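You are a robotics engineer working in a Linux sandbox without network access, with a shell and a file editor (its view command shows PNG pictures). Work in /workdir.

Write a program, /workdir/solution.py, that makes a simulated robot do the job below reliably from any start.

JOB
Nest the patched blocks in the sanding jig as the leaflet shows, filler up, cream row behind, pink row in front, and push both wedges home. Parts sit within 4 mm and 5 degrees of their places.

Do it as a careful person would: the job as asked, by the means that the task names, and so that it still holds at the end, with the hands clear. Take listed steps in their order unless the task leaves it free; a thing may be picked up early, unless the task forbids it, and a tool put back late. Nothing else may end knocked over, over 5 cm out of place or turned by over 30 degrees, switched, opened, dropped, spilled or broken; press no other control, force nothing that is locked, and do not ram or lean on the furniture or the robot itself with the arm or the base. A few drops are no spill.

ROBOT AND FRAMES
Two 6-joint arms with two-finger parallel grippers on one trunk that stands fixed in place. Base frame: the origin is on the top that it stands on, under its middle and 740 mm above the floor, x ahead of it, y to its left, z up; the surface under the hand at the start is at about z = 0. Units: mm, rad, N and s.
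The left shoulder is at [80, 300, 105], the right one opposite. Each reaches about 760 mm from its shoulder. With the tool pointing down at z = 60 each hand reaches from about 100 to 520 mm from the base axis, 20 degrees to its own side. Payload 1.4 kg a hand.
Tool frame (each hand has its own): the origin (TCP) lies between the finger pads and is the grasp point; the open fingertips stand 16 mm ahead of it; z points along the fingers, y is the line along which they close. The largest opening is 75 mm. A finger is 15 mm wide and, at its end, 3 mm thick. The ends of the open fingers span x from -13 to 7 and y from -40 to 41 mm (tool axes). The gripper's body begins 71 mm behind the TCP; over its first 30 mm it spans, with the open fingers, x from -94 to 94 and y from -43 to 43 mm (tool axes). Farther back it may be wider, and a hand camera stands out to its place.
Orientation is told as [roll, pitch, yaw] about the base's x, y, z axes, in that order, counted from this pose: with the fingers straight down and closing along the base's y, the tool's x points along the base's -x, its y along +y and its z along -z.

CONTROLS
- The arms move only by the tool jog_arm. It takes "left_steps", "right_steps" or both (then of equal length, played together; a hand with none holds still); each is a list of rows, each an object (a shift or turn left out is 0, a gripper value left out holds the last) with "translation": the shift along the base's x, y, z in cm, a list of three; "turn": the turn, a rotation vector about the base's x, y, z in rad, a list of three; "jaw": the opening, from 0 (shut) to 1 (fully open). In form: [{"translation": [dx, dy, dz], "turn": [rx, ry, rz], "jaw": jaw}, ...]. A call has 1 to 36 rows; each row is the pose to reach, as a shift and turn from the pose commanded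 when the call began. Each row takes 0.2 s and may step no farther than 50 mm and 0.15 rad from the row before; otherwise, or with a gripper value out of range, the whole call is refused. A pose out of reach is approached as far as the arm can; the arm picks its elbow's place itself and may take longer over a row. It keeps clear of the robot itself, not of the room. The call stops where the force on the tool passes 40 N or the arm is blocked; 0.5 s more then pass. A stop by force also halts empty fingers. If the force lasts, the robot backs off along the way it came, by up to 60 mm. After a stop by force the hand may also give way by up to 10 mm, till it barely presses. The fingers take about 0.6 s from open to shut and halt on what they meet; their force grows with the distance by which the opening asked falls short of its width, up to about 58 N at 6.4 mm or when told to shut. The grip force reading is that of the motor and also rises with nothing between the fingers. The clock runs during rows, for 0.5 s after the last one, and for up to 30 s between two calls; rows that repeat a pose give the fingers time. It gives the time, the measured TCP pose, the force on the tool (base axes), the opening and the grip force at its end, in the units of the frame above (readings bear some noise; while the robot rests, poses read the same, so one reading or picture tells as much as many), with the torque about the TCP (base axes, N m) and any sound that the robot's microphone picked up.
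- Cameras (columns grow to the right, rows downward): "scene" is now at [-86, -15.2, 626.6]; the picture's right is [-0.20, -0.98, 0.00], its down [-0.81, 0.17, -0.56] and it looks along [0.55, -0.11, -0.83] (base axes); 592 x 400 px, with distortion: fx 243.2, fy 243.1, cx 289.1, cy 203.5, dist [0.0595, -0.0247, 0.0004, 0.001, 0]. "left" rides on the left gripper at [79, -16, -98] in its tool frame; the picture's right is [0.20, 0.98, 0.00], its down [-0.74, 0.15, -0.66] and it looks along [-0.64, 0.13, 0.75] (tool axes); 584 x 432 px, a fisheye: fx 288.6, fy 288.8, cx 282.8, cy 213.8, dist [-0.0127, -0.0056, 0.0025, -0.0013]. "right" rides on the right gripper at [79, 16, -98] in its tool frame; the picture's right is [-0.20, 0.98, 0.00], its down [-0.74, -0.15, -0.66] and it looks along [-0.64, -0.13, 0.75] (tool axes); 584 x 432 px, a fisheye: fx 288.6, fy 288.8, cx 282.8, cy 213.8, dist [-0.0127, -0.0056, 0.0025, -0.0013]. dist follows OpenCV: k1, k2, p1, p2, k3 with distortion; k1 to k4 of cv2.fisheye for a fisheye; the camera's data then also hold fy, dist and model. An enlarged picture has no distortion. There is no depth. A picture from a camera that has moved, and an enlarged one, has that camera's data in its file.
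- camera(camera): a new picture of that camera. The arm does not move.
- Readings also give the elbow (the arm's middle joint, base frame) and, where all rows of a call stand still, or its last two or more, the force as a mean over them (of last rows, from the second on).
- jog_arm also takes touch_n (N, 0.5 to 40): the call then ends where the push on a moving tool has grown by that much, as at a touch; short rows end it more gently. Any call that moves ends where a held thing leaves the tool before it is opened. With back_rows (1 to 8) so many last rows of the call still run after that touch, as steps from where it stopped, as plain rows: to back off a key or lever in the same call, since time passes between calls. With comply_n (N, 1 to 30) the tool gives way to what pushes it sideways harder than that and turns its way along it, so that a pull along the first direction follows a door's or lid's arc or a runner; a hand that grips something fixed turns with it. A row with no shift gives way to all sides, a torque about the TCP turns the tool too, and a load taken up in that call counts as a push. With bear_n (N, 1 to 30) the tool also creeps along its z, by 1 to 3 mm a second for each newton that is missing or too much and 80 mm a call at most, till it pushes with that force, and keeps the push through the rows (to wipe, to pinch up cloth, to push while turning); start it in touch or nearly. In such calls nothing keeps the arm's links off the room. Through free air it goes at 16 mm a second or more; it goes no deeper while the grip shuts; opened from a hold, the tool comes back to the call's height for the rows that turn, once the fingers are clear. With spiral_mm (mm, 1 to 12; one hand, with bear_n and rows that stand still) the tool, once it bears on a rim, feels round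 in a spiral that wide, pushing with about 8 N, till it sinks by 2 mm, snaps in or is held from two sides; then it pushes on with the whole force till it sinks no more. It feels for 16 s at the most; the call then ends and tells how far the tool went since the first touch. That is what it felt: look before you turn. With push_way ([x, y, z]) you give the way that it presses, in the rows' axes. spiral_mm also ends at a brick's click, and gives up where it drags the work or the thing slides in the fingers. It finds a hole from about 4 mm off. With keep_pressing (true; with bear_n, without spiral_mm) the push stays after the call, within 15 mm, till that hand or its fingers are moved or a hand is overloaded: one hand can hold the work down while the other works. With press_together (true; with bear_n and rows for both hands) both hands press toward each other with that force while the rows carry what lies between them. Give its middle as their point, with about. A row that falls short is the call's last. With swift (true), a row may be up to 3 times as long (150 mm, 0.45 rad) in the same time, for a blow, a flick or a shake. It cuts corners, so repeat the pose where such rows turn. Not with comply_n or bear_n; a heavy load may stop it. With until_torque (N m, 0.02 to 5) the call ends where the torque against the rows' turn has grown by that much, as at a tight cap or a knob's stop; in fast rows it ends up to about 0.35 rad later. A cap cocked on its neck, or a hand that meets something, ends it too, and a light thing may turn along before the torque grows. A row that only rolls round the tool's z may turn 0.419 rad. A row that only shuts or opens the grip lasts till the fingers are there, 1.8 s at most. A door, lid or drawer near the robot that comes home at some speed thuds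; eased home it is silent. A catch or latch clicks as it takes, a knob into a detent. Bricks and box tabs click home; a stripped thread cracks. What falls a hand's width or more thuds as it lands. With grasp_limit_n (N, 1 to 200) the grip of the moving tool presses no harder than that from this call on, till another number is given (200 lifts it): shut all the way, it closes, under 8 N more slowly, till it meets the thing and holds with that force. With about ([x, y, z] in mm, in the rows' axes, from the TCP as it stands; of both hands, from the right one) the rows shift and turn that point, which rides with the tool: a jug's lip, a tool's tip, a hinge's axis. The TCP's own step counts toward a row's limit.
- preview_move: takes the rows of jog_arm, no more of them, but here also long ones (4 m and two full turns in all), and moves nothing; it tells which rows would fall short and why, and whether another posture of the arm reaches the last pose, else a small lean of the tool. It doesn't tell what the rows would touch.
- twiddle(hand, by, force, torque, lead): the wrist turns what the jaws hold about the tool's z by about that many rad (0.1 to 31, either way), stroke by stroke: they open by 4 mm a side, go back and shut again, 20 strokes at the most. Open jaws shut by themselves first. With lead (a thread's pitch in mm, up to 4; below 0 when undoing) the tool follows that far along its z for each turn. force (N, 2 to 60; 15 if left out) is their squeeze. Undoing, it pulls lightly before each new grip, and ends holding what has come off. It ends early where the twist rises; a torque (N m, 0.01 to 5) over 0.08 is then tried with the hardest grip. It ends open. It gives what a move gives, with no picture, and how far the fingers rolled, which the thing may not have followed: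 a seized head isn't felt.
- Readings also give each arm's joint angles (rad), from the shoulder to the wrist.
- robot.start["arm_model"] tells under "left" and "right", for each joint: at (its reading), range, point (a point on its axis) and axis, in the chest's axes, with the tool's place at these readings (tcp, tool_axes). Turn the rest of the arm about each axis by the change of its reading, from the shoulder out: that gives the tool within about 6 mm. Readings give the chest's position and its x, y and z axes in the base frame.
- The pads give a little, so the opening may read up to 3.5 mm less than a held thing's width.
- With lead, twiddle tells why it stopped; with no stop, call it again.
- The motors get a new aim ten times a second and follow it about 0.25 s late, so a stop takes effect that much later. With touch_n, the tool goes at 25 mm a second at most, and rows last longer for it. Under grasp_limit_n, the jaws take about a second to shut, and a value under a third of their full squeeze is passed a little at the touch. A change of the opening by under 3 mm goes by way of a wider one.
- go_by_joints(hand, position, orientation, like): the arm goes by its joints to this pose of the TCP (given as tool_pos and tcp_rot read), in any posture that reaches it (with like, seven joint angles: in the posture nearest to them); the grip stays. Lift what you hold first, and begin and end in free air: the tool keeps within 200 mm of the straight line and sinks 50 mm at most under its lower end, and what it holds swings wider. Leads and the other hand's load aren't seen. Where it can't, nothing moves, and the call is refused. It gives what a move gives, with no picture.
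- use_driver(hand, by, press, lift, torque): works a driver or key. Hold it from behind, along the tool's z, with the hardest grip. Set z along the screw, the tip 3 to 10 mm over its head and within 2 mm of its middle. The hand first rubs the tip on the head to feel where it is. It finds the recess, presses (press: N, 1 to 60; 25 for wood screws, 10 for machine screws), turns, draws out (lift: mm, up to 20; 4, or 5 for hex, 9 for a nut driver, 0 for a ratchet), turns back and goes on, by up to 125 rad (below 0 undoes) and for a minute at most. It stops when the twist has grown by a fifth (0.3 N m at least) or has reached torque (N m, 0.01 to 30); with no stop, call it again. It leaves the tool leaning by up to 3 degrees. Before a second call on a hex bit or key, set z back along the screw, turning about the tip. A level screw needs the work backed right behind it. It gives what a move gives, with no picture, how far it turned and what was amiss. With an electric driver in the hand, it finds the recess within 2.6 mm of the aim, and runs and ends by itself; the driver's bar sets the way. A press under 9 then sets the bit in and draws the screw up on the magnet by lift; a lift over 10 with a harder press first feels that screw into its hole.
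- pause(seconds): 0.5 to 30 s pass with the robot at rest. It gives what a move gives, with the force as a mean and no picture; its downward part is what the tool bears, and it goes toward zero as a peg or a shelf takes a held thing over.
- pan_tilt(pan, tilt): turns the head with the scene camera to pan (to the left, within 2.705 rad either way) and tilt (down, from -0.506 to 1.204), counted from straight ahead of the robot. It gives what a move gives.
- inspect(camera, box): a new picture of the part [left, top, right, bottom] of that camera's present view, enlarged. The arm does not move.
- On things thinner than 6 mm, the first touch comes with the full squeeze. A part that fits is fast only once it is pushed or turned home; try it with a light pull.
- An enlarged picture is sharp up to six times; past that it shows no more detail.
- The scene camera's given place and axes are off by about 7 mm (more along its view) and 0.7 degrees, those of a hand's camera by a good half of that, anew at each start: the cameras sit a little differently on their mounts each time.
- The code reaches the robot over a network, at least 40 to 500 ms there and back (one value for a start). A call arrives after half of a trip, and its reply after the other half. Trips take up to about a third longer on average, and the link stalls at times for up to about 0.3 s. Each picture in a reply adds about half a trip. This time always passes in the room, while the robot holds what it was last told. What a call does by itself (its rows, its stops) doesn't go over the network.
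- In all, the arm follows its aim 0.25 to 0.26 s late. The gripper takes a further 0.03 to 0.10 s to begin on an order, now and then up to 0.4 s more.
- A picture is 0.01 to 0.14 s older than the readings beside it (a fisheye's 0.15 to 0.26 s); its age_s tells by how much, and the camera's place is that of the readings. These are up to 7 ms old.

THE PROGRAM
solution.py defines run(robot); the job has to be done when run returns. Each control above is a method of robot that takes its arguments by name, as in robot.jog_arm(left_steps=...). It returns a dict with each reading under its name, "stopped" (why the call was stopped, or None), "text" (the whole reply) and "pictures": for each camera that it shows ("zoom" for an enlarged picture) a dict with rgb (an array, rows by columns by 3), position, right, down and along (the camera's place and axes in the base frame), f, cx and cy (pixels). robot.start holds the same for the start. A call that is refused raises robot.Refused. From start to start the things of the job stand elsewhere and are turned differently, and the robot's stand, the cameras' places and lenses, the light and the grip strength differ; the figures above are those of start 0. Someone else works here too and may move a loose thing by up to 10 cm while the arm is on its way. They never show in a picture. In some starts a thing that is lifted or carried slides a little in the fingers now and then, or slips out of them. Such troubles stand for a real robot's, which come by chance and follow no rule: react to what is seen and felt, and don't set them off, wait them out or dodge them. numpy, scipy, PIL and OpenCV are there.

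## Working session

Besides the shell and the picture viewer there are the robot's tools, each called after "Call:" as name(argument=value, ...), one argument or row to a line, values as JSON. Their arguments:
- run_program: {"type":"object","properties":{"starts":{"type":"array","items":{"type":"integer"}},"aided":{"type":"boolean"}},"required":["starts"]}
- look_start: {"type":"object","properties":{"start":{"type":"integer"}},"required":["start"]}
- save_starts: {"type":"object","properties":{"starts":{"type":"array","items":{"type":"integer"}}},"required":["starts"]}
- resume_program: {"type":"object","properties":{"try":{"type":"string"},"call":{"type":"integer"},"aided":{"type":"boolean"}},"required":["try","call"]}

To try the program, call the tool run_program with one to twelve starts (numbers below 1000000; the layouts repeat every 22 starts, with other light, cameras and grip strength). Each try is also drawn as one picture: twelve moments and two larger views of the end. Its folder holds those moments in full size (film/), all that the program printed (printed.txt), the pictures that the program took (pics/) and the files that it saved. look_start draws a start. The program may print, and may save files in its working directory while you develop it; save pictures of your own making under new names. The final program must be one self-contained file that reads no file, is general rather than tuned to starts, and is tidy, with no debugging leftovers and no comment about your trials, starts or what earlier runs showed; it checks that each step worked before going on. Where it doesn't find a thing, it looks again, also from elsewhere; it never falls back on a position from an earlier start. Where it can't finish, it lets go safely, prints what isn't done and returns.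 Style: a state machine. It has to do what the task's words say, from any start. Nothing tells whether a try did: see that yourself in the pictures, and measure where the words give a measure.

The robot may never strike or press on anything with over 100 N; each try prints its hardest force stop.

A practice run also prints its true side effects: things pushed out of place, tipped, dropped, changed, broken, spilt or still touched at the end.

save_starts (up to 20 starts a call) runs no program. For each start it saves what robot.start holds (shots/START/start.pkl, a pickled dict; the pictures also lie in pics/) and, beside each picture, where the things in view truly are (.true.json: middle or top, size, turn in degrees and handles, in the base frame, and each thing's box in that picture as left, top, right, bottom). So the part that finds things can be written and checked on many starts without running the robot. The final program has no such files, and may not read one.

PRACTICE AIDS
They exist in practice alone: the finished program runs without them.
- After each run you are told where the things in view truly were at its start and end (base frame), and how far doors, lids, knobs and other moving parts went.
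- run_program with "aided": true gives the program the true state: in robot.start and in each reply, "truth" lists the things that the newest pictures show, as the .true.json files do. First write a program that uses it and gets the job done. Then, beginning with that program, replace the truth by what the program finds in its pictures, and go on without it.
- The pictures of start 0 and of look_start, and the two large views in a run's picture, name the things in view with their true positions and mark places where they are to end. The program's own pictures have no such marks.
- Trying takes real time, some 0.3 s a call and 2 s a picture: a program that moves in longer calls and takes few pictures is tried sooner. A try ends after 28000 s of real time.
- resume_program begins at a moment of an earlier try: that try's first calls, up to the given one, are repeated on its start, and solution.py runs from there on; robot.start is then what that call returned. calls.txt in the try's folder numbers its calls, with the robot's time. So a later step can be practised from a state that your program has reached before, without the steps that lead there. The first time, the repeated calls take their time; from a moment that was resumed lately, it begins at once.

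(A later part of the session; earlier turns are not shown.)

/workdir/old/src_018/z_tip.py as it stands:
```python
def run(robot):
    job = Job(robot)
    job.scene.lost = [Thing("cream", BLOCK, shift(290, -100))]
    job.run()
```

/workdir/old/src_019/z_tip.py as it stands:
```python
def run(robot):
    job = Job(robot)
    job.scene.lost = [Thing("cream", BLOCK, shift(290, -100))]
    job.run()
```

```bash
cd /workdir && ls && ls src old runs | head -120 && wc -l src/*.py && cat src/z_tip.py && cat devhead.py && cat build.py
```

```text
back0.pkl
build.py
data0.py
devbase.py
devhead.py
dv.py
ed1.py
held.pkl
kin.py
kin0.py
lay
loc0.pkl
loc1.pkl
mont.py
old
p1.py
p2.py
p3.py
p4.py
p5.py
p6.py
pics
runs
shots
solution.py
src
st
start0
sub.py
t0.py
t_a.py
t_aim.py
t_back.py
t_back2.py
t_back3.py
t_canput.py
t_drop.py
t_ends.py
t_heldb.py
t_helddump.py
t_jig.py
t_jig2.py
t_kin.py
t_lag.py
t_lays.py
t_loc.py
t_locb.py
t_locdump.py
t_mast.py
t_mast2.py
t_mast3.py
t_mast4.py
t_over.py
t_over2.py
t_plan.py
t_probe.py
t_probe2.py
t_prof.py
t_reach.py
t_route.py
t_seat.py
t_sh.py
t_short.py
t_show.py
t_state.py
t_stop.py
t_strk.py
t_stroke.py
t_sv.py
t_sv1.py
t_top.py
t_under.py
t_x.py
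t_y.py
tr.py
v
vis0.py
old:
ba.py
ba2.py
cal.py
col.py
collect.py
fing2.py
m1.py
s2.py
src0
src_013
src_015
src_016
src_017
src_017b
src_018
src_019
src_020
src_mid
w

runs:
002_start0
003_start15
004_start0
005_start0
006_start0
007_start0
007_start1
007_start6
008_start0
008_start10
008_start11
008_start2
008_start3
008_start4
008_start5
008_start7
008_start8
008_start9
009_start15
009_start16
009_start19
010_start19
010_start7
011_start0
011_start2
012_start0
012_start2
013_start0
013_start10
013_start15
013_start2
013_start4
013_start5
013_start7
014_start15
015_start0
015_start10
015_start15
015_start19
015_start2
015_start5
015_start7
016_start1
016_start11
016_start12
016_start13
016_start15
016_start16
016_start3
016_start4
016_start5
016_start6
016_start8
016_start9
017_start11
017_start12
017_start14
017_start15
017_start16
017_start17
017_start18
017_start19
017_start5
017_start6
017_start8
017_start9
018_start16
019_start15
019_start16
019_start19
019_start22
019_start23
019_start32
019_start37
019_start38
019_start41
019_start9

src:
a_geom.py
b_model.py
c_view.py
d_find.py
e_arm.py
f_scene.py
g_plan.py
h_job.py
z_collect.py
z_probe.py
z_tip.py
   252 src/a_geom.py
   195 src/b_model.py
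   236 src/c_view.py
   183 src/d_find.py
   271 src/e_arm.py
   336 src/f_scene.py
   572 src/g_plan.py
   399 src/h_job.py
    11 src/z_collect.py
    20 src/z_probe.py
    41 src/z_tip.py
  2516 total
class Test(Job):
    todo = None
    def choose(self):
        scene = self.scene
        self.steps += 1
        if self.troubles > 6 or self.steps > 24: return None
        if abs(yaw_of(scene.jig.pose)) > 0.4:
            self.move = None
            move = self.planner.gathering(PLACES)
            return move and self.begin(move, "")
        if self.todo is None:
            k = int(round(scene.jig.pose[1, 3] / 50)) % 3
            self.todo = [[(BLOCK, 0), (WEDGE, 0)], [(BLOCK, np.pi), (WEDGE, np.pi)], [(BLOCK, 0), "again"]][k]
            print("TODO", k)
        self.move = None
        fallen = [part for part in scene.parts if not part.shape.is_upright]
        print("parts", len(scene.parts), [OVERTURNED[p.shape.upright].index(p.shape) for p in fallen])
        if fallen and self.todo[:1] != ["again"]:
            return self.begin(self.planner.staged(fallen[0]), "no righting")
        if not self.todo: return None
        what = self.todo.pop(0)
        if what == "again":
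            if not fallen: return None
            part, frame = fallen[0], turn(z=np.pi)
            parts = [part]
        else:
            parts = sorted([p for p in scene.parts if p.shape is what[0]], key=lambda p: self.planner.hardship(p, p.pose))
            frame = shift(42 * (what[0] is WEDGE)) @ turn(z=what[1])
        for part in parts:
            old, back = part.shape, inverse(frame)
            fake = Shape([apply(back, s) for s in old.solids], upright=old.upright, ovals=[(back @ m, a, b) for m, a, b in old.ovals])
            STATIONS[fake], BITES[fake] = [(0, 0, 2 * fake.high[1], 0)], (11, 11)
            pose = part.pose
            part.shape, part.pose = fake, pose @ frame
            move = self.planner.staged(part)
            if move: return self.begin(move, "")
            part.shape, part.pose = old, pose
        return self.choose

def run(robot):
    Test(robot).run()
import pickle as _pickle, time as _time, traceback as _tb
import numpy as np
U = np.array([1, 1, 1, 57.3, 57.3, 57.3])
np.set_printoptions(precision=2, suppress=True, linewidth=220)
_TRACE, _LOG = [], []
def xyw(p): return np.array([p[0, 3], p[1, 3], np.degrees(np.arctan2(p[1, 0], p[0, 0]))])
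def trace(*a):
    _TRACE.append(f"[{len(_LOG) - 1}] " + " ".join(f"{x:.2f}" if isinstance(x, float) else str(x) for x in a))
    if _ECHO: _ECHO[0](_TRACE[-1])
_ECHO, _CAP = [], [3000]
def _strip(r):
    d = {k: v for k, v in r.items() if k != "pictures"}
    d["pictures"] = {c: {k: v for k, v in p.items() if k != "rgb"} for c, p in r.get("pictures", {}).items()}
    return d
class _Logged:
    def __init__(s, robot):
        s._r, s.start, s.Refused = robot, robot.start, robot.Refused
        _LOG.append(("start", {}, _strip(robot.start), _time.time(), _time.process_time()))
    def __getattr__(s, name):
        def call(**k):
            if _time.time() - _LOG[0][3] > _CAP[0]: raise RuntimeError("real time cap")
            try: r = getattr(s._r, name)(**k)
            except s.Refused as e:
                _LOG.append((name, k, {"refused": str(e), "pictures": {}}, _time.time(), _time.process_time())); raise
            _LOG.append((name, k, _strip(r), _time.time(), _time.process_time()))
            return r
        return call
def _dev_run(robot, main):
    try: main(_Logged(robot))
    except Exception: trace(_tb.format_exc()); print(_tb.format_exc()[-600:])
    finally:
        _pickle.dump(_LOG, open("log.pkl", "wb")); open("trace.txt", "w").write("\n".join(_TRACE) + "\n")
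        print("calls", len(_LOG), "real", round(_time.time() - _LOG[0][3]), "cpu", round(_time.process_time() - _LOG[0][4]))
"""python3 build.py dev|final [last module] -> solution.py"""
import sys,glob,re,os
def build(mode,extra=None):
    files=sorted(f for f in glob.glob('/workdir/src/[a-y]_*.py'))+([f'/workdir/src/{extra}.py'] if extra else [])
    out=[]
    for f in files:
        t=open(f).read();t=re.sub(r'^from [a-z]_\w+ import \*\n+','',t,flags=re.M)
        if mode=='final': t=re.sub(r'^.*#dev\n','',t,flags=re.M)
        out.append(t.strip('\n'))
    text='\n\n\n'.join(out)+'\n'
    if mode=='final': return (open('/workdir/src/head.txt').read() if os.path.exists('/workdir/src/head.txt') else '')+text
    return open('/workdir/devhead.py').read()+text+'\n_main = run\ndef run(robot): _dev_run(robot, _main)\n'
if __name__=='__main__':
    t=build(*sys.argv[1:]);compile(t,'solution.py','exec');open('/workdir/solution.py','w').write(t);print(len(t.splitlines()),'lines')
```

Call:
run_program(
  starts=[15,16,19,41,0,2,9],
)

```text
start 15: the program ran to its end; ended at 733 s after 257 calls; force stops 0; side effects: none; picture: runs/020_start15/film.png
truly, at the start (base frame, mm): patched cream block middle [474.0, 445.0, 16.0], turned 36.0 degrees; patched cream block middle [89.0, 70.0, 16.0], turned 57.0 degrees; patched cream block middle [229.0, -51.0, 16.0], turned -124.0 degrees; patched cream block middle [666.0, 289.0, 16.0], turned 54.0 degrees; patched cream block middle [260.0, -223.0, 16.0], turned -156.0 degrees; patched pink block middle [138.0, 3.0, 16.0], turned -151.0 degrees; patched pink block middle [613.0, 496.0, 16.0], turned 73.0 degrees; patched pink block middle [70.0, -86.0, 16.0], turned -112.0 degrees; patched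 pink block middle [648.0, 373.0, 16.0], turned 50.0 degrees; patched pink block middle [343.0, -131.0, 16.0], turned -152.0 degrees; patched pink block middle [790.0, 376.0, 16.0], turned -133.0 degrees; clamp bar middle [247.0, 310.0, 10.0], turned 33.0 degrees; clamp bar middle [306.0, 222.0, 10.0], turned -131.0 degrees; red wedge middle [771.0, 228.0, 12.0], turned -111.0 degrees; red wedge middle [396.0, -238.0, 12.0], turned 72.0 degrees; leaflet middle [671.0, -108.0, 133.0], turned -131.0 degrees
truly, at the end (base frame, mm): patched cream block middle [350.0, 477.0, 16.0], turned 44.0 degrees; patched cream block middle [89.0, 70.0, 16.0], turned 57.0 degrees; patched cream block middle [498.0, 377.0, 16.0], turned 165.0 degrees; patched cream block middle [229.0, -51.0, 16.0], turned -124.0 degrees; patched cream block middle [522.0, 453.0, 16.0], turned -15.0 degrees; patched cream block middle [260.0, -223.0, 16.0], turned -156.0 degrees; patched pink block middle [138.0, 3.0, 16.0], turned -151.0 degrees; patched pink block middle [424.0, 452.0, 16.0], turned 75.0 degrees; patched pink block middle [70.0, -86.0, 16.0], turned -112.0 degrees; patched pink block middle [424.0, 552.0, 16.0], turned 15.0 degrees; patched pink block middle [343.0, -131.0, 16.0], turned -152.0 degrees; patched pink block middle [593.0, 364.0, 16.0], turned -132.0 degrees; clamp bar middle [247.0, 310.0, 10.0], turned 33.0 degrees; clamp bar middle [306.0, 222.0, 10.0], turned -131.0 degrees; red wedge middle [124.0, -142.0, 12.0], turned 14.0 degrees; red wedge middle [396.0, -238.0, 12.0], turned 72.0 degrees
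calls 258 real 1270 cpu 197

start 16: the program ran to its end; ended at 822 s after 329 calls; force stops 0; side effects: none; picture: runs/020_start16/film.png
truly, at the start (base frame, mm): patched cream block middle [526.0, 422.0, 16.0], turned -126.0 degrees; patched cream block middle [48.0, -82.0, 16.0], turned 44.0 degrees; patched cream block middle [742.0, 461.0, 16.0], turned -149.0 degrees; patched cream block middle [232.0, -38.0, 16.0], turned -120.0 degrees; patched cream block middle [685.0, 305.0, 16.0], turned 61.0 degrees; patched cream block middle [325.0, -251.0, 16.0], turned -39.0 degrees; patched pink block middle [132.0, -4.0, 16.0], turned -131.0 degrees; patched pink block middle [633.0, 518.0, 16.0], turned 72.0 degrees; patched pink block middle [182.0, -147.0, 16.0], turned -69.0 degrees; patched pink block middle [599.0, 331.0, 16.0], turned 51.0 degrees; patched pink block middle [335.0, -138.0, 16.0], turned 54.0 degrees; patched pink block middle [829.0, 353.0, 16.0], turned 148.0 degrees; clamp bar middle [329.0, 259.0, 10.0], turned -136.0 degrees; clamp bar middle [257.0, 336.0, 10.0], turned -139.0 degrees; red wedge middle [727.0, 186.0, 12.0], turned -109.0 degrees; red wedge middle [402.0, -179.0, 12.0], turned -137.0 degrees
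truly, at the end (base frame, mm): patched cream block middle [423.0, 502.0, 16.0], turned -165.0 degrees; patched cream block middle [48.0, -82.0, 16.0], turned 44.0 degrees; patched cream block middle [276.0, -91.0, 16.0], turned 75.0 degrees; patched cream block middle [232.0, -38.0, 16.0], turned -120.0 degrees; patched cream block middle [500.0, 404.0, 16.0], turned 67.0 degrees; patched cream block middle [325.0, -251.0, 16.0], turned -39.0 degrees; patched pink block middle [132.0, -4.0, 16.0], turned -131.0 degrees; patched pink block middle [497.0, 478.0, 16.0], turned 15.0 degrees; patched pink block middle [182.0, -147.0, 16.0], turned -69.0 degrees; patched pink block middle [126.0, 106.0, 16.0], turned -75.0 degrees; patched pink block middle [335.0, -138.0, 16.0], turned 54.0 degrees; patched pink block middle [588.0, 396.0, 18.0], turned -146.0 degrees; clamp bar middle [329.0, 259.0, 10.0], turned -136.0 degrees; clamp bar middle [257.0, 336.0, 10.0], turned -139.0 degrees; red wedge middle [496.0, -37.0, 12.0], turned -109.0 degrees; red wedge middle [402.0, -179.0, 12.0], turned -137.0 degrees
trouble: the pink block didn't follow the fingers
trouble: the pink block didn't follow the fingers
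trouble: the left arm was stopped: stopped in row 8 (left hand): the held thing left the tool; the commanded pose is now the measured one
calls 330 real 1450 cpu 268

start 19: the program ran to its end; ended at 431 s after 183 calls; force stops 0; side effects: none; picture: runs/020_start19/film.png
truly, at the start (base frame, mm): patched cream block middle [120.0, -40.0, 16.0], turned -21.0 degrees; patched cream block middle [437.0, -471.0, 16.0], turned 136.0 degrees; patched cream block middle [139.0, 122.0, 16.0], turned -89.0 degrees; patched cream block middle [585.0, -321.0, 16.0], turned -27.0 degrees; patched cream block middle [303.0, 112.0, 16.0], turned 141.0 degrees; patched cream block middle [775.0, -375.0, 16.0], turned -47.0 degrees; patched pink block middle [525.0, -371.0, 16.0], turned -67.0 degrees; patched pink block middle [43.0, 79.0, 16.0], turned 140.0 degrees; patched pink block middle [231.0, 64.0, 16.0], turned 148.0 degrees; patched pink block middle [687.0, -313.0, 16.0], turned 145.0 degrees; patched pink block middle [255.0, 234.0, 16.0], turned -17.0 degrees; clamp bar middle [285.0, -294.0, 10.0], turned -32.0 degrees; clamp bar middle [320.0, -170.0, 10.0], turned -44.0 degrees; red wedge middle [410.0, 175.0, 12.0], turned -72.0 degrees; red wedge middle [727.0, -216.0, 12.0], turned -53.0 degrees; leaflet middle [724.0, 53.0, 133.0], turned -51.0 degrees
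truly, at the end (base frame, mm): patched cream block middle [120.0, -40.0, 16.0], turned -21.0 degrees; patched cream block middle [437.0, -471.0, 16.0], turned 136.0 degrees; patched cream block middle [139.0, 122.0, 16.0], turned -89.0 degrees; patched cream block middle [286.0, -364.0, 16.0], turned 15.0 degrees; patched cream block middle [303.0, 112.0, 16.0], turned 141.0 degrees; patched cream block middle [581.0, -368.0, 16.0], turned -49.0 degrees; patched pink block middle [360.0, -437.0, 16.0], turned -45.0 degrees; patched pink block middle [43.0, 79.0, 16.0], turned 140.0 degrees; patched pink block middle [533.0, -413.0, 16.0], turned -75.0 degrees; patched pink block middle [231.0, 64.0, 16.0], turned 148.0 degrees; patched pink block middle [435.0, -562.0, 16.0], turned 135.0 degrees; patched pink block middle [255.0, 234.0, 16.0], turned -17.0 degrees; clamp bar middle [285.0, -294.0, 10.0], turned -32.0 degrees; clamp bar middle [320.0, -170.0, 10.0], turned -44.0 degrees; red wedge middle [410.0, 175.0, 12.0], turned -72.0 degrees; red wedge middle [161.0, -141.0, 12.0], turned -15.0 degrees
calls 184 real 919 cpu 155

start 41: the program ran to its end; ended at 475 s after 187 calls; force stops 0; side effects: none; picture: runs/020_start41/film.png
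truly, at the start (base frame, mm): patched cream block middle [120.0, -40.0, 16.0], turned -21.0 degrees; patched cream block middle [437.0, -471.0, 16.0], turned 136.0 degrees; patched cream block middle [139.0, 122.0, 16.0], turned -89.0 degrees; patched cream block middle [585.0, -321.0, 16.0], turned -27.0 degrees; patched cream block middle [303.0, 112.0, 16.0], turned 141.0 degrees; patched cream block middle [775.0, -375.0, 16.0], turned -47.0 degrees; patched pink block middle [525.0, -371.0, 16.0], turned -67.0 degrees; patched pink block middle [43.0, 79.0, 16.0], turned 140.0 degrees; patched pink block middle [231.0, 64.0, 16.0], turned 148.0 degrees; patched pink block middle [687.0, -313.0, 16.0], turned 145.0 degrees; patched pink block middle [255.0, 234.0, 16.0], turned -17.0 degrees; clamp bar middle [285.0, -294.0, 10.0], turned -32.0 degrees; clamp bar middle [320.0, -170.0, 10.0], turned -44.0 degrees; red wedge middle [410.0, 175.0, 12.0], turned -72.0 degrees; red wedge middle [727.0, -216.0, 12.0], turned -53.0 degrees; leaflet middle [724.0, 53.0, 133.0], turned -51.0 degrees
truly, at the end (base frame, mm): patched cream block middle [120.0, -40.0, 16.0], turned -21.0 degrees; patched cream block middle [437.0, -471.0, 16.0], turned 136.0 degrees; patched cream block middle [139.0, 122.0, 16.0], turned -89.0 degrees; patched cream block middle [507.0, -389.0, 16.0], turned -15.0 degrees; patched cream block middle [303.0, 112.0, 16.0], turned 141.0 degrees; patched cream block middle [579.0, -370.0, 16.0], turned -47.0 degrees; patched pink block middle [359.0, -439.0, 16.0], turned -46.0 degrees; patched pink block middle [43.0, 79.0, 16.0], turned 140.0 degrees; patched pink block middle [236.0, -364.0, 16.0], turned 45.0 degrees; patched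 pink block middle [231.0, 64.0, 16.0], turned 148.0 degrees; patched pink block middle [162.0, -142.0, 16.0], turned 165.0 degrees; patched pink block middle [255.0, 234.0, 16.0], turned -17.0 degrees; clamp bar middle [285.0, -294.0, 10.0], turned -32.0 degrees; clamp bar middle [320.0, -170.0, 10.0], turned -44.0 degrees; red wedge middle [410.0, 175.0, 12.0], turned -72.0 degrees; red wedge middle [431.0, -562.0, 12.0], turned -17.0 degrees
calls 188 real 931 cpu 142

start 0: the program ran to its end; ended at 147 s after 48 calls; force stops 0; side effects: none; picture: runs/020_start0/film.png
truly, at the start (base frame, mm): patched cream block middle [240.0, 245.0, 16.0], turned -109.0 degrees; patched cream block middle [339.0, 340.0, 16.0], turned -102.0 degrees; patched cream block middle [341.0, -294.0, 16.0], turned -65.0 degrees; patched cream block middle [508.0, 249.0, 16.0], turned 137.0 degrees; patched cream block middle [560.0, -449.0, 16.0], turned -130.0 degrees; patched pink block middle [249.0, -268.0, 16.0], turned 74.0 degrees; patched pink block middle [200.0, 355.0, 16.0], turned 73.0 degrees; patched pink block middle [414.0, -470.0, 16.0], turned -29.0 degrees; patched pink block middle [412.0, 231.0, 16.0], turned 97.0 degrees; patched pink block middle [443.0, -357.0, 16.0], turned 63.0 degrees; patched pink block middle [427.0, 361.0, 16.0], turned -65.0 degrees; clamp bar middle [119.0, 9.0, 10.0], turned -95.0 degrees; clamp bar middle [239.0, -13.0, 10.0], turned -87.0 degrees; red wedge middle [570.0, 103.0, 12.0], turned -96.0 degrees; red wedge middle [530.0, -320.0, 12.0], turned -70.0 degrees; leaflet middle [713.0, -109.0, 133.0], turned -92.0 degrees
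truly, at the end (base frame, mm): patched cream block middle [240.0, 245.0, 16.0], turned -109.0 degrees; patched cream block middle [167.0, -401.0, 16.0], turned 61.0 degrees; patched cream block middle [339.0, 340.0, 16.0], turned -102.0 degrees; patched cream block middle [341.0, -294.0, 16.0], turned -65.0 degrees; patched cream block middle [508.0, 249.0, 16.0], turned 137.0 degrees; patched cream block middle [560.0, -449.0, 16.0], turned -130.0 degrees; patched pink block middle [249.0, -268.0, 16.0], turned 74.0 degrees; patched pink block middle [200.0, 355.0, 16.0], turned 73.0 degrees; patched pink block middle [414.0, -470.0, 16.0], turned -29.0 degrees; patched pink block middle [331.0, 221.0, 16.0], turned 97.0 degrees; patched pink block middle [443.0, -357.0, 16.0], turned 63.0 degrees; patched pink block middle [427.0, 361.0, 16.0], turned -65.0 degrees; clamp bar middle [119.0, 9.0, 10.0], turned -95.0 degrees; clamp bar middle [239.0, -13.0, 10.0], turned -87.0 degrees; red wedge middle [570.0, 103.0, 12.0], turned -96.0 degrees; red wedge middle [530.0, -320.0, 12.0], turned -70.0 degrees
TODO 2
parts 16 []
trouble: the pink block is not where it was
parts 16 []
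calls 49 real 392 cpu 69

start 2: the program ran to its end; ended at 761 s after 197 calls; force stops 0; side effects: none; picture: runs/020_start2/film.png
truly, at the start (base frame, mm): patched cream block middle [219.0, 435.0, 16.0], turned -99.0 degrees; patched cream block middle [160.0, -180.0, 16.0], turned 93.0 degrees; patched cream block middle [352.0, 615.0, 16.0], turned 104.0 degrees; patched cream block middle [363.0, -91.0, 16.0], turned -94.0 degrees; patched cream block middle [427.0, 427.0, 16.0], turned 93.0 degrees; patched cream block middle [440.0, -247.0, 16.0], turned -90.0 degrees; patched pink block middle [249.0, -138.0, 16.0], turned -99.0 degrees; patched pink block middle [155.0, 495.0, 16.0], turned 88.0 degrees; patched pink block middle [272.0, -251.0, 16.0], turned -22.0 degrees; patched pink block middle [347.0, 422.0, 16.0], turned -132.0 degrees; patched pink block middle [430.0, -109.0, 16.0], turned 72.0 degrees; patched pink block middle [541.0, 494.0, 16.0], turned -105.0 degrees; clamp bar middle [274.0, 116.0, 10.0], turned -89.0 degrees; clamp bar middle [169.0, 158.0, 10.0], turned -82.0 degrees; red wedge middle [552.0, 358.0, 12.0], turned -130.0 degrees; red wedge middle [502.0, -109.0, 12.0], turned -97.0 degrees
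truly, at the end (base frame, mm): patched cream block middle [219.0, 435.0, 16.0], turned -99.0 degrees; patched cream block middle [160.0, -180.0, 16.0], turned 93.0 degrees; patched cream block middle [352.0, 615.0, 16.0], turned 104.0 degrees; patched cream block middle [72.0, 630.0, 18.0], turned 29.0 degrees; patched cream block middle [427.0, 427.0, 16.0], turned 93.0 degrees; patched cream block middle [440.0, -247.0, 16.0], turned -90.0 degrees; patched pink block middle [249.0, -138.0, 16.0], turned -99.0 degrees; patched pink block middle [155.0, 495.0, 16.0], turned 88.0 degrees; patched pink block middle [272.0, -251.0, 16.0], turned -22.0 degrees; patched pink block middle [347.0, 422.0, 16.0], turned -132.0 degrees; patched pink block middle [430.0, -109.0, 16.0], turned 72.0 degrees; patched pink block middle [541.0, 494.0, 16.0], turned -105.0 degrees; clamp bar middle [274.0, 116.0, 10.0], turned -89.0 degrees; clamp bar middle [169.0, 158.0, 10.0], turned -82.0 degrees; red wedge middle [552.0, 358.0, 12.0], turned -130.0 degrees; red wedge middle [430.0, -372.0, 12.0], turned 103.0 degrees
TODO 0
parts 16 []
parts 15 []
parts 15 [1]
parts 15 []
calls 198 real 1352 cpu 307

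start 9: the program ran to its end; ended at 251 s after 98 calls; force stops 0; side effects: none; picture: runs/020_start9/film.png
truly, at the start (base frame, mm): patched cream block middle [156.0, 255.0, 16.0], turned -86.0 degrees; patched cream block middle [231.0, -324.0, 16.0], turned 67.0 degrees; patched cream block middle [253.0, 325.0, 16.0], turned -104.0 degrees; patched cream block middle [347.0, -209.0, 16.0], turned -65.0 degrees; patched cream block middle [429.0, 307.0, 16.0], turned 81.0 degrees; patched cream block middle [521.0, -259.0, 16.0], turned -79.0 degrees; patched pink block middle [227.0, -197.0, 16.0], turned -107.0 degrees; patched pink block middle [151.0, 434.0, 16.0], turned 99.0 degrees; patched pink block middle [306.0, -358.0, 16.0], turned -78.0 degrees; patched pink block middle [348.0, 307.0, 16.0], turned 123.0 degrees; patched pink block middle [456.0, -206.0, 16.0], turned 85.0 degrees; patched pink block middle [500.0, 469.0, 16.0], turned -77.0 degrees; clamp bar middle [234.0, 42.0, 10.0], turned -85.0 degrees; clamp bar middle [152.0, -143.0, 10.0], turned -88.0 degrees; red wedge middle [515.0, 293.0, 12.0], turned -74.0 degrees; red wedge middle [529.0, -114.0, 12.0], turned -95.0 degrees
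truly, at the end (base frame, mm): patched cream block middle [156.0, 255.0, 16.0], turned -86.0 degrees; patched cream block middle [231.0, -324.0, 16.0], turned 67.0 degrees; patched cream block middle [253.0, 325.0, 16.0], turned -104.0 degrees; patched cream block middle [458.0, -384.0, 16.0], turned -120.0 degrees; patched cream block middle [429.0, 307.0, 16.0], turned 81.0 degrees; patched cream block middle [521.0, -259.0, 16.0], turned -79.0 degrees; patched pink block middle [227.0, -197.0, 16.0], turned -107.0 degrees; patched pink block middle [151.0, 434.0, 16.0], turned 99.0 degrees; patched pink block middle [306.0, -358.0, 16.0], turned -78.0 degrees; patched pink block middle [348.0, 307.0, 16.0], turned 123.0 degrees; patched pink block middle [456.0, -206.0, 16.0], turned 85.0 degrees; patched pink block middle [500.0, 469.0, 16.0], turned -77.0 degrees; clamp bar middle [234.0, 42.0, 10.0], turned -85.0 degrees; clamp bar middle [152.0, -143.0, 10.0], turned -88.0 degrees; red wedge middle [515.0, 293.0, 12.0], turned -74.0 degrees; red wedge middle [520.0, -123.0, 12.0], turned -97.0 degrees
TODO 1
parts 16 []
parts 16 [3]
parts 16 []
trouble: the right arm was stopped: stopped in row 8 (right hand): the held thing left the tool; the commanded pose is now the measured one
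parts 16 []
calls 99 real 600 cpu 112
```

```bash
cd /workdir && cat src/a_geom.py src/b_model.py
```

```text
import re
from contextlib import suppress
from copy import copy
from functools import cache, cached_property
from itertools import product

import cv2
import numpy as np
from scipy.optimize import linear_sum_assignment
from scipy.spatial import ConvexHull
from scipy.spatial.transform import Rotation

DEG = np.pi / 180


# ---------------------------------------------------------------- poses (4 x 4, mm)

def shift(x=0.0, y=0.0, z=0.0):
    pose = np.eye(4)
    pose[:3, 3] = x, y, z
    return pose


def turn(x=0.0, y=0.0, z=0.0):
    """The turn by the rotation vector (x, y, z)."""
    pose = np.eye(4)
    pose[:3, :3] = cv2.Rodrigues(np.array([x, y, z], float))[0]
    return pose


def planar(x, y, yaw, z=0.0):
    return shift(x, y, z) @ turn(z=yaw)


def inverse(pose):
    back = np.eye(4)
    back[:3, :3] = pose[:3, :3].T
    back[:3, 3] = -pose[:3, :3].T @ pose[:3, 3]
    return back


def apply(pose, points):
    return np.asarray(points, float) @ pose[:3, :3].T + pose[:3, 3]


def swept(poses, points):
    """The points at each of many poses, all in one list."""
    poses = np.asarray(poses)
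    return (points @ poses[:, :3, :3].transpose(0, 2, 1) + poses[:, None, :3, 3]).reshape(-1, 3)


def nudged(pose, step):
    """The pose shifted by step[:3] and turned about its own origin by step[3:] (outer axes)."""
    new = turn(*step[3:]) @ pose
    new[:3, 3] = pose[:3, 3] + step[:3]
    return new


def step_between(old, new):
    """The step that nudges old to new."""
    rotvec = Rotation.from_matrix(new[:3, :3] @ old[:3, :3].T).as_rotvec()
    return np.r_[new[:3, 3] - old[:3, 3], rotvec]


def apart(a, b):
    """The distance and the angle between two poses."""
    step = step_between(a, b)
    return np.linalg.norm(step[:3]), np.linalg.norm(step[3:])


def lever(offset):
    """Takes a body's step at one point to its step at a point that far off."""
    matrix = np.eye(6)
    matrix[:3, 3:] = np.cross(np.eye(3), offset).T
    return matrix


def line(a, b, pitch):
    """Poses from a (left out) to b, at most pitch mm apart; a turn counts at 300 mm a radian."""
    step = step_between(a, b)
    count = int(max(np.linalg.norm(step[:3]), 300 * np.linalg.norm(step[3:])) / pitch) + 1
    return [nudged(a, step * (k + 1) / count) for k in range(count)]


def raised(pose, height):
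    return shift(z=height) @ pose


def yaw_of(pose):
    return np.arctan2(pose[1, 0], pose[0, 0])


def levelled(pose, z):
    return planar(pose[0, 3], pose[1, 3], yaw_of(pose), z)


def at_most(vector, length):
    return vector * min(1.0, length / max(np.linalg.norm(vector), 1e-9))


def spread(mm_xy, mm_z, deg_tilt, deg_yaw):
    """A covariance of pose steps."""
    return np.diag(np.square([mm_xy, mm_xy, mm_z, deg_tilt * DEG, deg_tilt * DEG, deg_yaw * DEG]) + 1e-12)


def draws(covariance, count):
    """Trial steps that cover a covariance, the first of them being none."""
    unit = np.random.default_rng(0).normal(size=(count, 6))
    unit[0] = 0
    return unit @ np.linalg.cholesky(covariance).T


def lattice(*axes):
    """All combinations of the values on the axes, one to a row."""
    return np.stack(np.meshgrid(*axes, indexing="ij"), -1).reshape(-1, len(axes)).astype(float)


# ---------------------------------------------------------------- shapes

def box(x0, x1, y0, y1):
    return [(x0, y0), (x1, y0), (x1, y1), (x0, y1)]


def prism(outline, z0, z1):
    return np.array([[(x, y, z) for x, y in outline] for z in (z0, z1)], float)


class Shape:
    """Convex solids, each a lower and an upper ring of corners, with samples along their edges.

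    Plain solids have no samples. Ovals (pose, long radius, short radius) are marks on the faces.
    """

    def __init__(self, solids, plain=(), ovals=(), pitch=2.5, upright=None):
        self.solids, self.ovals, self.pitch = list(solids) + list(plain), ovals, pitch
        self.upright, self.is_upright = upright or self, upright is None
        self.faces = [np.unique(ConvexHull(s.reshape(-1, 3)).equations.round(6), axis=0)
                      for s in self.solids]
        self.corners = np.concatenate([s.reshape(-1, 3) for s in self.solids])
        self.low, self.high = self.corners.min(0), self.corners.max(0)
        self.height = self.high[2]
        self.radius = np.linalg.norm(self.corners, axis=1).max()
        rows = []
        for k, solid in enumerate(solids):
            own = np.concatenate(list(self._edges(solid, pitch)))
            for faces in self.faces[:k] + self.faces[k + 1:len(solids)]:
                own = own[(own[:, :3] @ faces[:, :3].T + faces[:, 3]).max(1) > 0.7]
            rows.append(own)
        self.rim = np.concatenate(rows)[:, :3]
        for pose, a, b in ovals:
            t = np.linspace(0, 2 * np.pi, int(2 * (a + b)), endpoint=False)[:, None]
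            c, s, (x, y, z, middle) = np.cos(t), np.sin(t), pose[:3].T
            rows.append(np.hstack([middle + a * c * x + b * s * y, b * c * y - a * s * x,
                                   np.tile(np.r_[z, z, 0.6], (len(t), 1))]))
        rows = np.concatenate(rows)
        self.points = rows[:, :3]
        self.tangents = rows[:, 3:6] / np.linalg.norm(rows[:, 3:6], axis=1, keepdims=True)
        self.sides = rows[:, 6:12].reshape(-1, 2, 3)
        self.weights = rows[:, 12]

    @staticmethod
    def _edges(solid, pitch):
        low, high = solid
        count, middle = len(low), solid.mean((0, 1))

        def normal(a, b, on_face):
            n = np.cross(a, b)
            return n / np.linalg.norm(n) * np.sign(n @ (on_face - middle))

        walls = [normal(high[(i + 1) % count] - low[i], high[i] - low[(i + 1) % count],
                        solid[:, [i, (i + 1) % count]].mean((0, 1))) for i in range(count)]
        foot, top = (normal(r[2] - r[0], r[3] - r[1], r.mean(0)) for r in solid)
        for i in range(count):
            j = (i + 1) % count
            for a, b, n1, n2 in ((high[i], high[j], top, walls[i]), (low[i], high[i], walls[i - 1], walls[i]),
                                 (low[i], low[j], foot, walls[i])):
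                weight = (1.0, 0.7, 0.3)[sum(end[2] < solid[..., 2].min() + 0.5 for end in (a, b))]
                n = max(1, int(np.linalg.norm(b - a) / pitch))
                at = a + (b - a) * ((np.arange(n) + 0.5) / n)[:, None]
                yield np.hstack([at, np.tile(np.r_[b - a, n1, n2, weight], (n, 1))])

    @cached_property
    def skin(self):
        """Points all over the solids' faces."""
        points = []
        for low, high in self.solids:
            lengths = np.linalg.norm([low[1] - low[0], low[3] - low[0], high[0] - low[0]], axis=1)
            shares = lattice(*[np.linspace(0, 1, int(length / max(self.pitch, 6)) + 2) for length in lengths])
            a, b, c = shares[(shares % 1 == 0).any(1)].T[..., None]
            ring = (1 - c[:, None]) * low + c[:, None] * high
            near, far = (1 - a) * ring[:, 0] + a * ring[:, 1], (1 - a) * ring[:, 3] + a * ring[:, 2]
            points.append((1 - b) * near + b * far)
        return np.concatenate(points)

    @cached_property
    def foot(self):
        """Some points along the outline, a little above what the shape stands on."""
        return self.rim[self.rim[:, 2] < self.low[2] + 0.5][::3] + [0, 0, 4]

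    @cached_property
    def inside(self):
        """Points that fill the shape's section at half its height."""
        points = lattice(*[np.arange(self.low[k] + 1, self.high[k], 3) for k in (0, 1)], [self.height / 2])
        return points[self.gap(points) < 0]

    def gap(self, points):
        """A lower bound of each point's distance from the shape; below 0 inside it."""
        return np.min([(points @ f[:, :3].T + f[:, 3]).max(-1) for f in self.faces], axis=0)

    def hides(self, eye, points):
        """Which points lie behind the shape as seen from the eye (all in the shape's frame)."""
        hidden = np.zeros(len(points), bool)
        for faces in self.faces:
            start = faces[:, :3] @ eye + faces[:, 3] + 0.2
            drop = start - (points @ faces[:, :3].T + faces[:, 3] + 0.2)
            cross = start / np.where(np.abs(drop) < 1e-9, 1e-9, drop)
            enter = np.where(drop > -1e-9, cross, 0).max(1)
            leave = np.where(drop <= -1e-9, cross, 1).min(1)
            hidden |= np.maximum(enter, 0) < np.minimum(leave, 1)
        return hidden


class Thing:
    def __init__(self, kind, shape, pose, redness=0.0):
        self.kind, self.shape, self.pose, self.redness = kind, shape, pose, redness

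    def at(self, pose):
        return Thing(self.kind, self.shape, pose, self.redness)

    def skin(self):
        return apply(self.pose, self.shape.skin)

    def gap(self, points):
        return self.shape.gap(apply(inverse(self.pose), points))

    def least_gap(self, points, limit):
        """The least distance of the points from the thing, if it is under the limit."""
        local = apply(inverse(self.pose), points)
        near = local[((local > self.shape.low - limit) & (local < self.shape.high + limit)).all(1)]
        return min(limit, self.shape.gap(near).min()) if len(near) else limit


def clearance(points, things, limit):
    """The least distance of the points from all the things, up to the limit."""
    points = points[np.argsort(points[:, 2])]
    low, high, least = points.min(0) - limit, points.max(0) + limit, limit
    for thing in things:
        corners = apply(thing.pose, thing.shape.corners)
        if (corners.max(0) > low).all() and (corners.min(0) < high).all():
            below = np.searchsorted(points[:, 2], corners[:, 2].max() + limit)
            least = min(least, thing.least_gap(points[:below], limit))
    return least
from a_geom import *


# ---------------------------------------------------------------- the parts and the jig

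FOOT = 1.0      # lower edges are eased, so they show this much above what they stand on
BOARD = 18.0    # top of the jig's board
FENCE = 32.0    # top of its fence, rails, teeth and cleats
FILLER = planar(-13, -7, 20 * DEG, 31)      # the patch on a block's top

BLOCK = Shape([prism([(-41.9, -17.9), (41.9, -17.9), (7, 17.9), (-7, 17.9)], FOOT, 31)],
              ovals=[(shift(10.5, 3, 31), 3.9, 3.9), (FILLER, 6.5, 4.5)])
BAR = Shape([prism(box(-171, 171, -10, 10), FOOT, 20)], pitch=3)
WEDGE = Shape([prism([(-50, 19), (-50, 7), (34, -7), (34, 19)], FOOT, 24), prism(box(34, 50, -19, 19), FOOT, 24)])
SHAPES = {"cream": BLOCK, "pink": BLOCK, "bar": BAR, "wedge": WEDGE}
NAMES = {"cream": "cream block", "pink": "pink block", "bar": "bar", "wedge": "wedge"}
COUNTS = {"cream": 6, "pink": 6, "bar": 2, "wedge": 2}


def overturned(shape, x, yaws, roll_over):
    """The shape on each of its sides and on its top, with the origin under the point x along it.

    A quarter turn about its own x axis brings each of these nearer to upright.
    """
    for axes in [turn(x=-np.pi / 2) @ turn(z=yaw * DEG) for yaw in yaws] + [roll_over]:
        pose = axes @ shift(-x, 0, -(FOOT + shape.height) / 2)
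        pose = raised(pose, -apply(pose, shape.corners)[:, 2].min())
        yield Shape([apply(pose, solid) for solid in shape.solids], upright=shape,
                    ovals=[(pose @ mark, a, b) for mark, a, b in shape.ovals])


OVERTURNED = {BLOCK: list(overturned(BLOCK, 0, (180, 45.73, -45.73, 0), turn(y=np.pi))),
              WEDGE: list(overturned(WEDGE, 42, (0, 197.2), turn(x=np.pi)))}


def jig_shape():
    """The origin lies on the table under the middle of the fence's face; x is back, y is left."""
    outlines = [box(0, 20, -190, 190), box(-107, 0, 172, 190), box(-107, 0, -190, -172)]
    for a, b in ((-2.3, -34), (-58.2, -90.1)):
        outlines += [[(a, 172), (a, 165), (b, 134.2), (b, 172)], [(a, -172), (a, -134.2), (b, -165.1), (b, -172)]]
    for left, right in ((125, 65), (-45, -105)):
        outlines.append([(-158.2, left), (-127.5, left), (-137.5, right), (-158.2, right)])
    screws = [(10.3, y) for y in (-160, 0, 160)] + [(-148, y) for y in (112, 78, -58, -92)]
    return Shape([prism(outline, BOARD + FOOT, FENCE) for outline in outlines],
                 plain=[prism(box(-185, 24, -199, 199), 0, BOARD)],
                 ovals=[(shift(x, y, FENCE), 4, 4) for x, y in screws], pitch=3)


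def leaflet_shape():
    """The origin lies in the middle of the card's foot."""
    def slab(depth):
        return np.array([prism(box(0, depth, -210, 210), 0, 0)[0], prism(box(135, 137, -210, 210), 265, 265)[0]])

    return Shape([slab(2)], plain=[slab(195)], pitch=8)


JIG, LEAFLET = jig_shape(), leaflet_shape()


class Place:
    """Where a part belongs in the jig's frame, where the hand lets go of it, and the way it is then pushed.

    The fingers hold the part aside of its middle, toward the jig's left, to stay off its neighbour.
    """

    def __init__(self, name, kind, x, y, yaw, offset=(0, 0), push=None, aside=0.0):
        self.name, self.kind, self.pose = name, kind, planar(x, y, yaw * DEG, BOARD)
        self.release, self.push, self.aside = shift(*offset) @ self.pose, push, aside * np.sign(yaw)


def row_of(kind, x, order):
    """The blocks are laid from both ends and a little outward, which leaves the last one more room."""
    joints = [k + 1 if k < order[-1] else k - 6 if k > order[-1] else 0 for k in range(6)]
    return [Place(f"{kind} block {k + 1} from the left", kind, x, 124.25 - 49.7 * k, -90 if k % 2 else 90,
                  (0, 0.4 * joints[k]), aside=-3.5 * np.sign(joints[k]) * (abs(joints[k]) > 1)) for k in order]


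MIDDLE_BAR = Place("middle bar", "bar", -46, 0, 90, (-1.5, 0))
FRONT_BAR = Place("front bar", "bar", -102, 0, 90, (-11, 0), push=(1, 0))
CREAM_ROW, PINK_ROW = row_of("cream", -18, (0, 1, 5, 4, 3, 2)), row_of("pink", -74, (5, 4, 0, 1, 2, 3))
WEDGES = [Place(f"{name} wedge", "wedge", -131, y, -90, (-9, -70), push=(0, 1))
          for name, y in (("left", 95), ("right", -75))]
PLACES = [MIDDLE_BAR] + CREAM_ROW + PINK_ROW + [FRONT_BAR] + WEDGES


# ---------------------------------------------------------------- the robot

SIDES = {"left": 1, "right": -1}
UPPER_ARM, FOREARM, CRANK, WRIST = 264.0, np.hypot(245, 60), np.arctan2(60, 245), 74.0
TCP_FROM_WRIST = np.array([44.0, 0.0, 166.25])
JOINT_LOW = np.array([-2.583, -1.536, 0.035, -1.536, 0.035, -2.059])
JOINT_HIGH = np.array([3.019, 2.059, 3.054, 1.536, 3.107, 2.059])
DOWN = np.diag([-1.0, 1.0, -1.0, 1.0])
TIP = 16.0      # the fingertips stand this far ahead of the TCP
WIDEST = 75.0


def arm_base(side):
    return np.array([60.0, 300.0 * side, 0.0])


def arm_frames(side, q):
    """The frames after each of the six joints."""
    waist = shift(*arm_base(side)) @ turn(z=-side * q[0])
    shoulder = waist @ shift(20, 0, 105) @ turn(y=q[1])
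    elbow = shoulder @ shift(z=UPPER_ARM) @ turn(y=q[2])
    pitch = elbow @ shift(-60, 0, 245) @ turn(y=q[3] - np.pi)
    yaw = pitch @ shift(z=-WRIST) @ turn(x=side * (q[4] - np.pi / 2))
    return waist, shoulder, elbow, pitch, yaw, yaw @ turn(z=side * q[5])


def joints_for(side, tools):
    """The joint angles for one or many tool poses; not a number where the arm is too short."""
    tools = np.asarray(tools)
    axes = tools[..., :3, :3] @ DOWN[:3, :3]
    wrist = tools[..., :3, 3] - tools[..., :3, :3] @ TCP_FROM_WRIST - arm_base(side)
    bearing = np.arctan2(wrist[..., 1], wrist[..., 0])
    c, s = np.cos(bearing)[..., None], np.sin(bearing)[..., None]
    ahead, across = c * axes[..., 0, :] + s * axes[..., 1, :], c * axes[..., 1, :] - s * axes[..., 0, :]
    pitch = np.arctan2(ahead[..., 2], axes[..., 2, 2])
    out = np.hypot(wrist[..., 0], wrist[..., 1]) - 20 + WRIST * np.sin(pitch)
    up = wrist[..., 2] - 105 + WRIST * np.cos(pitch)
    cosine = (out ** 2 + up ** 2 - UPPER_ARM ** 2 - FOREARM ** 2) / (2 * UPPER_ARM * FOREARM)
    bend = np.arccos(np.where(np.abs(cosine) <= 1, cosine, np.nan))
    lift = np.arctan2(out, up) - np.arctan2(FOREARM * np.sin(bend), UPPER_ARM + FOREARM * np.cos(bend))
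    return np.stack([-side * bearing, lift, bend + CRANK, pitch + np.pi - lift - bend - CRANK,
                     np.pi / 2 - side * np.arcsin(np.clip(across[..., 2], -1, 1)),
                     side * np.arctan2(across[..., 0], across[..., 1])], -1)


def room_in(q):
    """How far (rad) the joints stay from their limits and the elbow from straight; -1 out of reach."""
    bend = q[..., 2] - CRANK
    room = np.minimum(np.minimum(q - JOINT_LOW, JOINT_HIGH - q).min(-1), np.maximum(bend / 2 - 0.1, bend / 6))
    return np.nan_to_num(room, nan=-1.0)


def polar(side, tool):
    """A tool pose as bearing, radius and height from the arm's base, twist, and two parts of lean."""
    x, y, z = tool[:3, 3] - arm_base(side)
    axes = turn(z=-np.arctan2(y, x)) @ tool @ DOWN
    twist = np.arctan2(axes[1, 0] - axes[0, 1], axes[0, 0] + axes[1, 1])
    return np.r_[np.arctan2(y, x), np.hypot(x, y), z, twist, step_between(np.eye(4), turn(z=-twist) @ axes)[3:5]]


def from_polar(side, places):
    """The tool poses for one or many polar places."""
    bearing, radius, z, twist, *lean = np.asarray(places, float).T
    tools = np.zeros(bearing.shape + (4, 4)) + DOWN
    axes = Rotation.from_rotvec(np.multiply.outer(bearing + twist, [0, 0, 1])) * Rotation.from_rotvec(
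        np.transpose([*lean, 0 * z]))
    tools[..., :3, :3] = axes.as_matrix() @ DOWN[:3, :3]
    tools[..., :3, 3] = arm_base(side) + np.transpose([radius * np.cos(bearing), radius * np.sin(bearing), z])
    return tools


def finger_shape(sign):
    sections = [(5.9, -5.05, 0.1, 2.87, 16), (6, -17.5, 0.07, 5.32, 2.05),
                (6.2, -29.8, 0.9, 7.6, -11.5), (6.4, -54.65, 2.56, 18.96, -39.3)]
    rings = [[(near, sign * outer, z), (near, sign * inner, z), (far, sign * inner, z),
              (0.6 * far + 0.4 * near, sign * outer, z)] for near, far, inner, outer, z in sections]
    carriage = prism(box(-55, 7, sign * 1, sign * 27), -62, -38)
    shape = Shape([np.array([root, end]) for end, root in zip(rings, rings[1:])], plain=[carriage], pitch=2)
    shape.weights = np.where(shape.points[:, 2] > -36, 1.0, 0.0)
    return shape


def boxes(*bounds):
    return Shape([prism(box(*bound[:4]), *bound[4:]) for bound in bounds], pitch=20)


FINGERS = {sign: finger_shape(sign) for sign in (1, -1)}
PALM = boxes((-94, 12, -43, 43, -101, -60), (-94, 12, -50, 50, -170, -101))
CAMERA_CASE = boxes((10, 98, -43, 43, -130, -71))
LINKS = [boxes((-38, 48, -38, 38, 0, 135)),
         boxes((-33, 33, -36, 36, -30, 190), (-42, 42, -48, 48, 190, 303)),
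         boxes((-95, 35, -44, 44, -38, 100), (-95, -25, -40, 40, 100, 275)),
         boxes((-40, 40, -42, 42, -108, 33))]
MAST = boxes((-66, 66, -66, 66, 0, 55), (-55, 62, -58, 58, 55, 600))     # with the room that the arms leave it
STAND = [Thing("mast", MAST, shift(-60))] + [
    Thing("plinth", boxes((-42, 42, -105, 105, 0, 8)), shift(*arm_base(side))) for side in (1, -1)]
TABLE = Thing("table", boxes((-1000, 1200, -1200, 1200, -200, 0)), np.eye(4))
WALL = boxes((325, 600, -1000, 1000, 0, 900))       # in the jig's frame


def fingers_of(tool, opening):
    return [Thing("finger", FINGERS[sign], tool @ shift(y=sign * opening / 2)) for sign in (1, -1)]


def hand_of(tool, opening):
    return fingers_of(tool, opening) + [Thing("palm", PALM, tool), Thing("camera", CAMERA_CASE, tool)]


def links_of(side, q):
    return [Thing("link", shape, frame) for shape, frame in zip(LINKS, arm_frames(side, q))]
```

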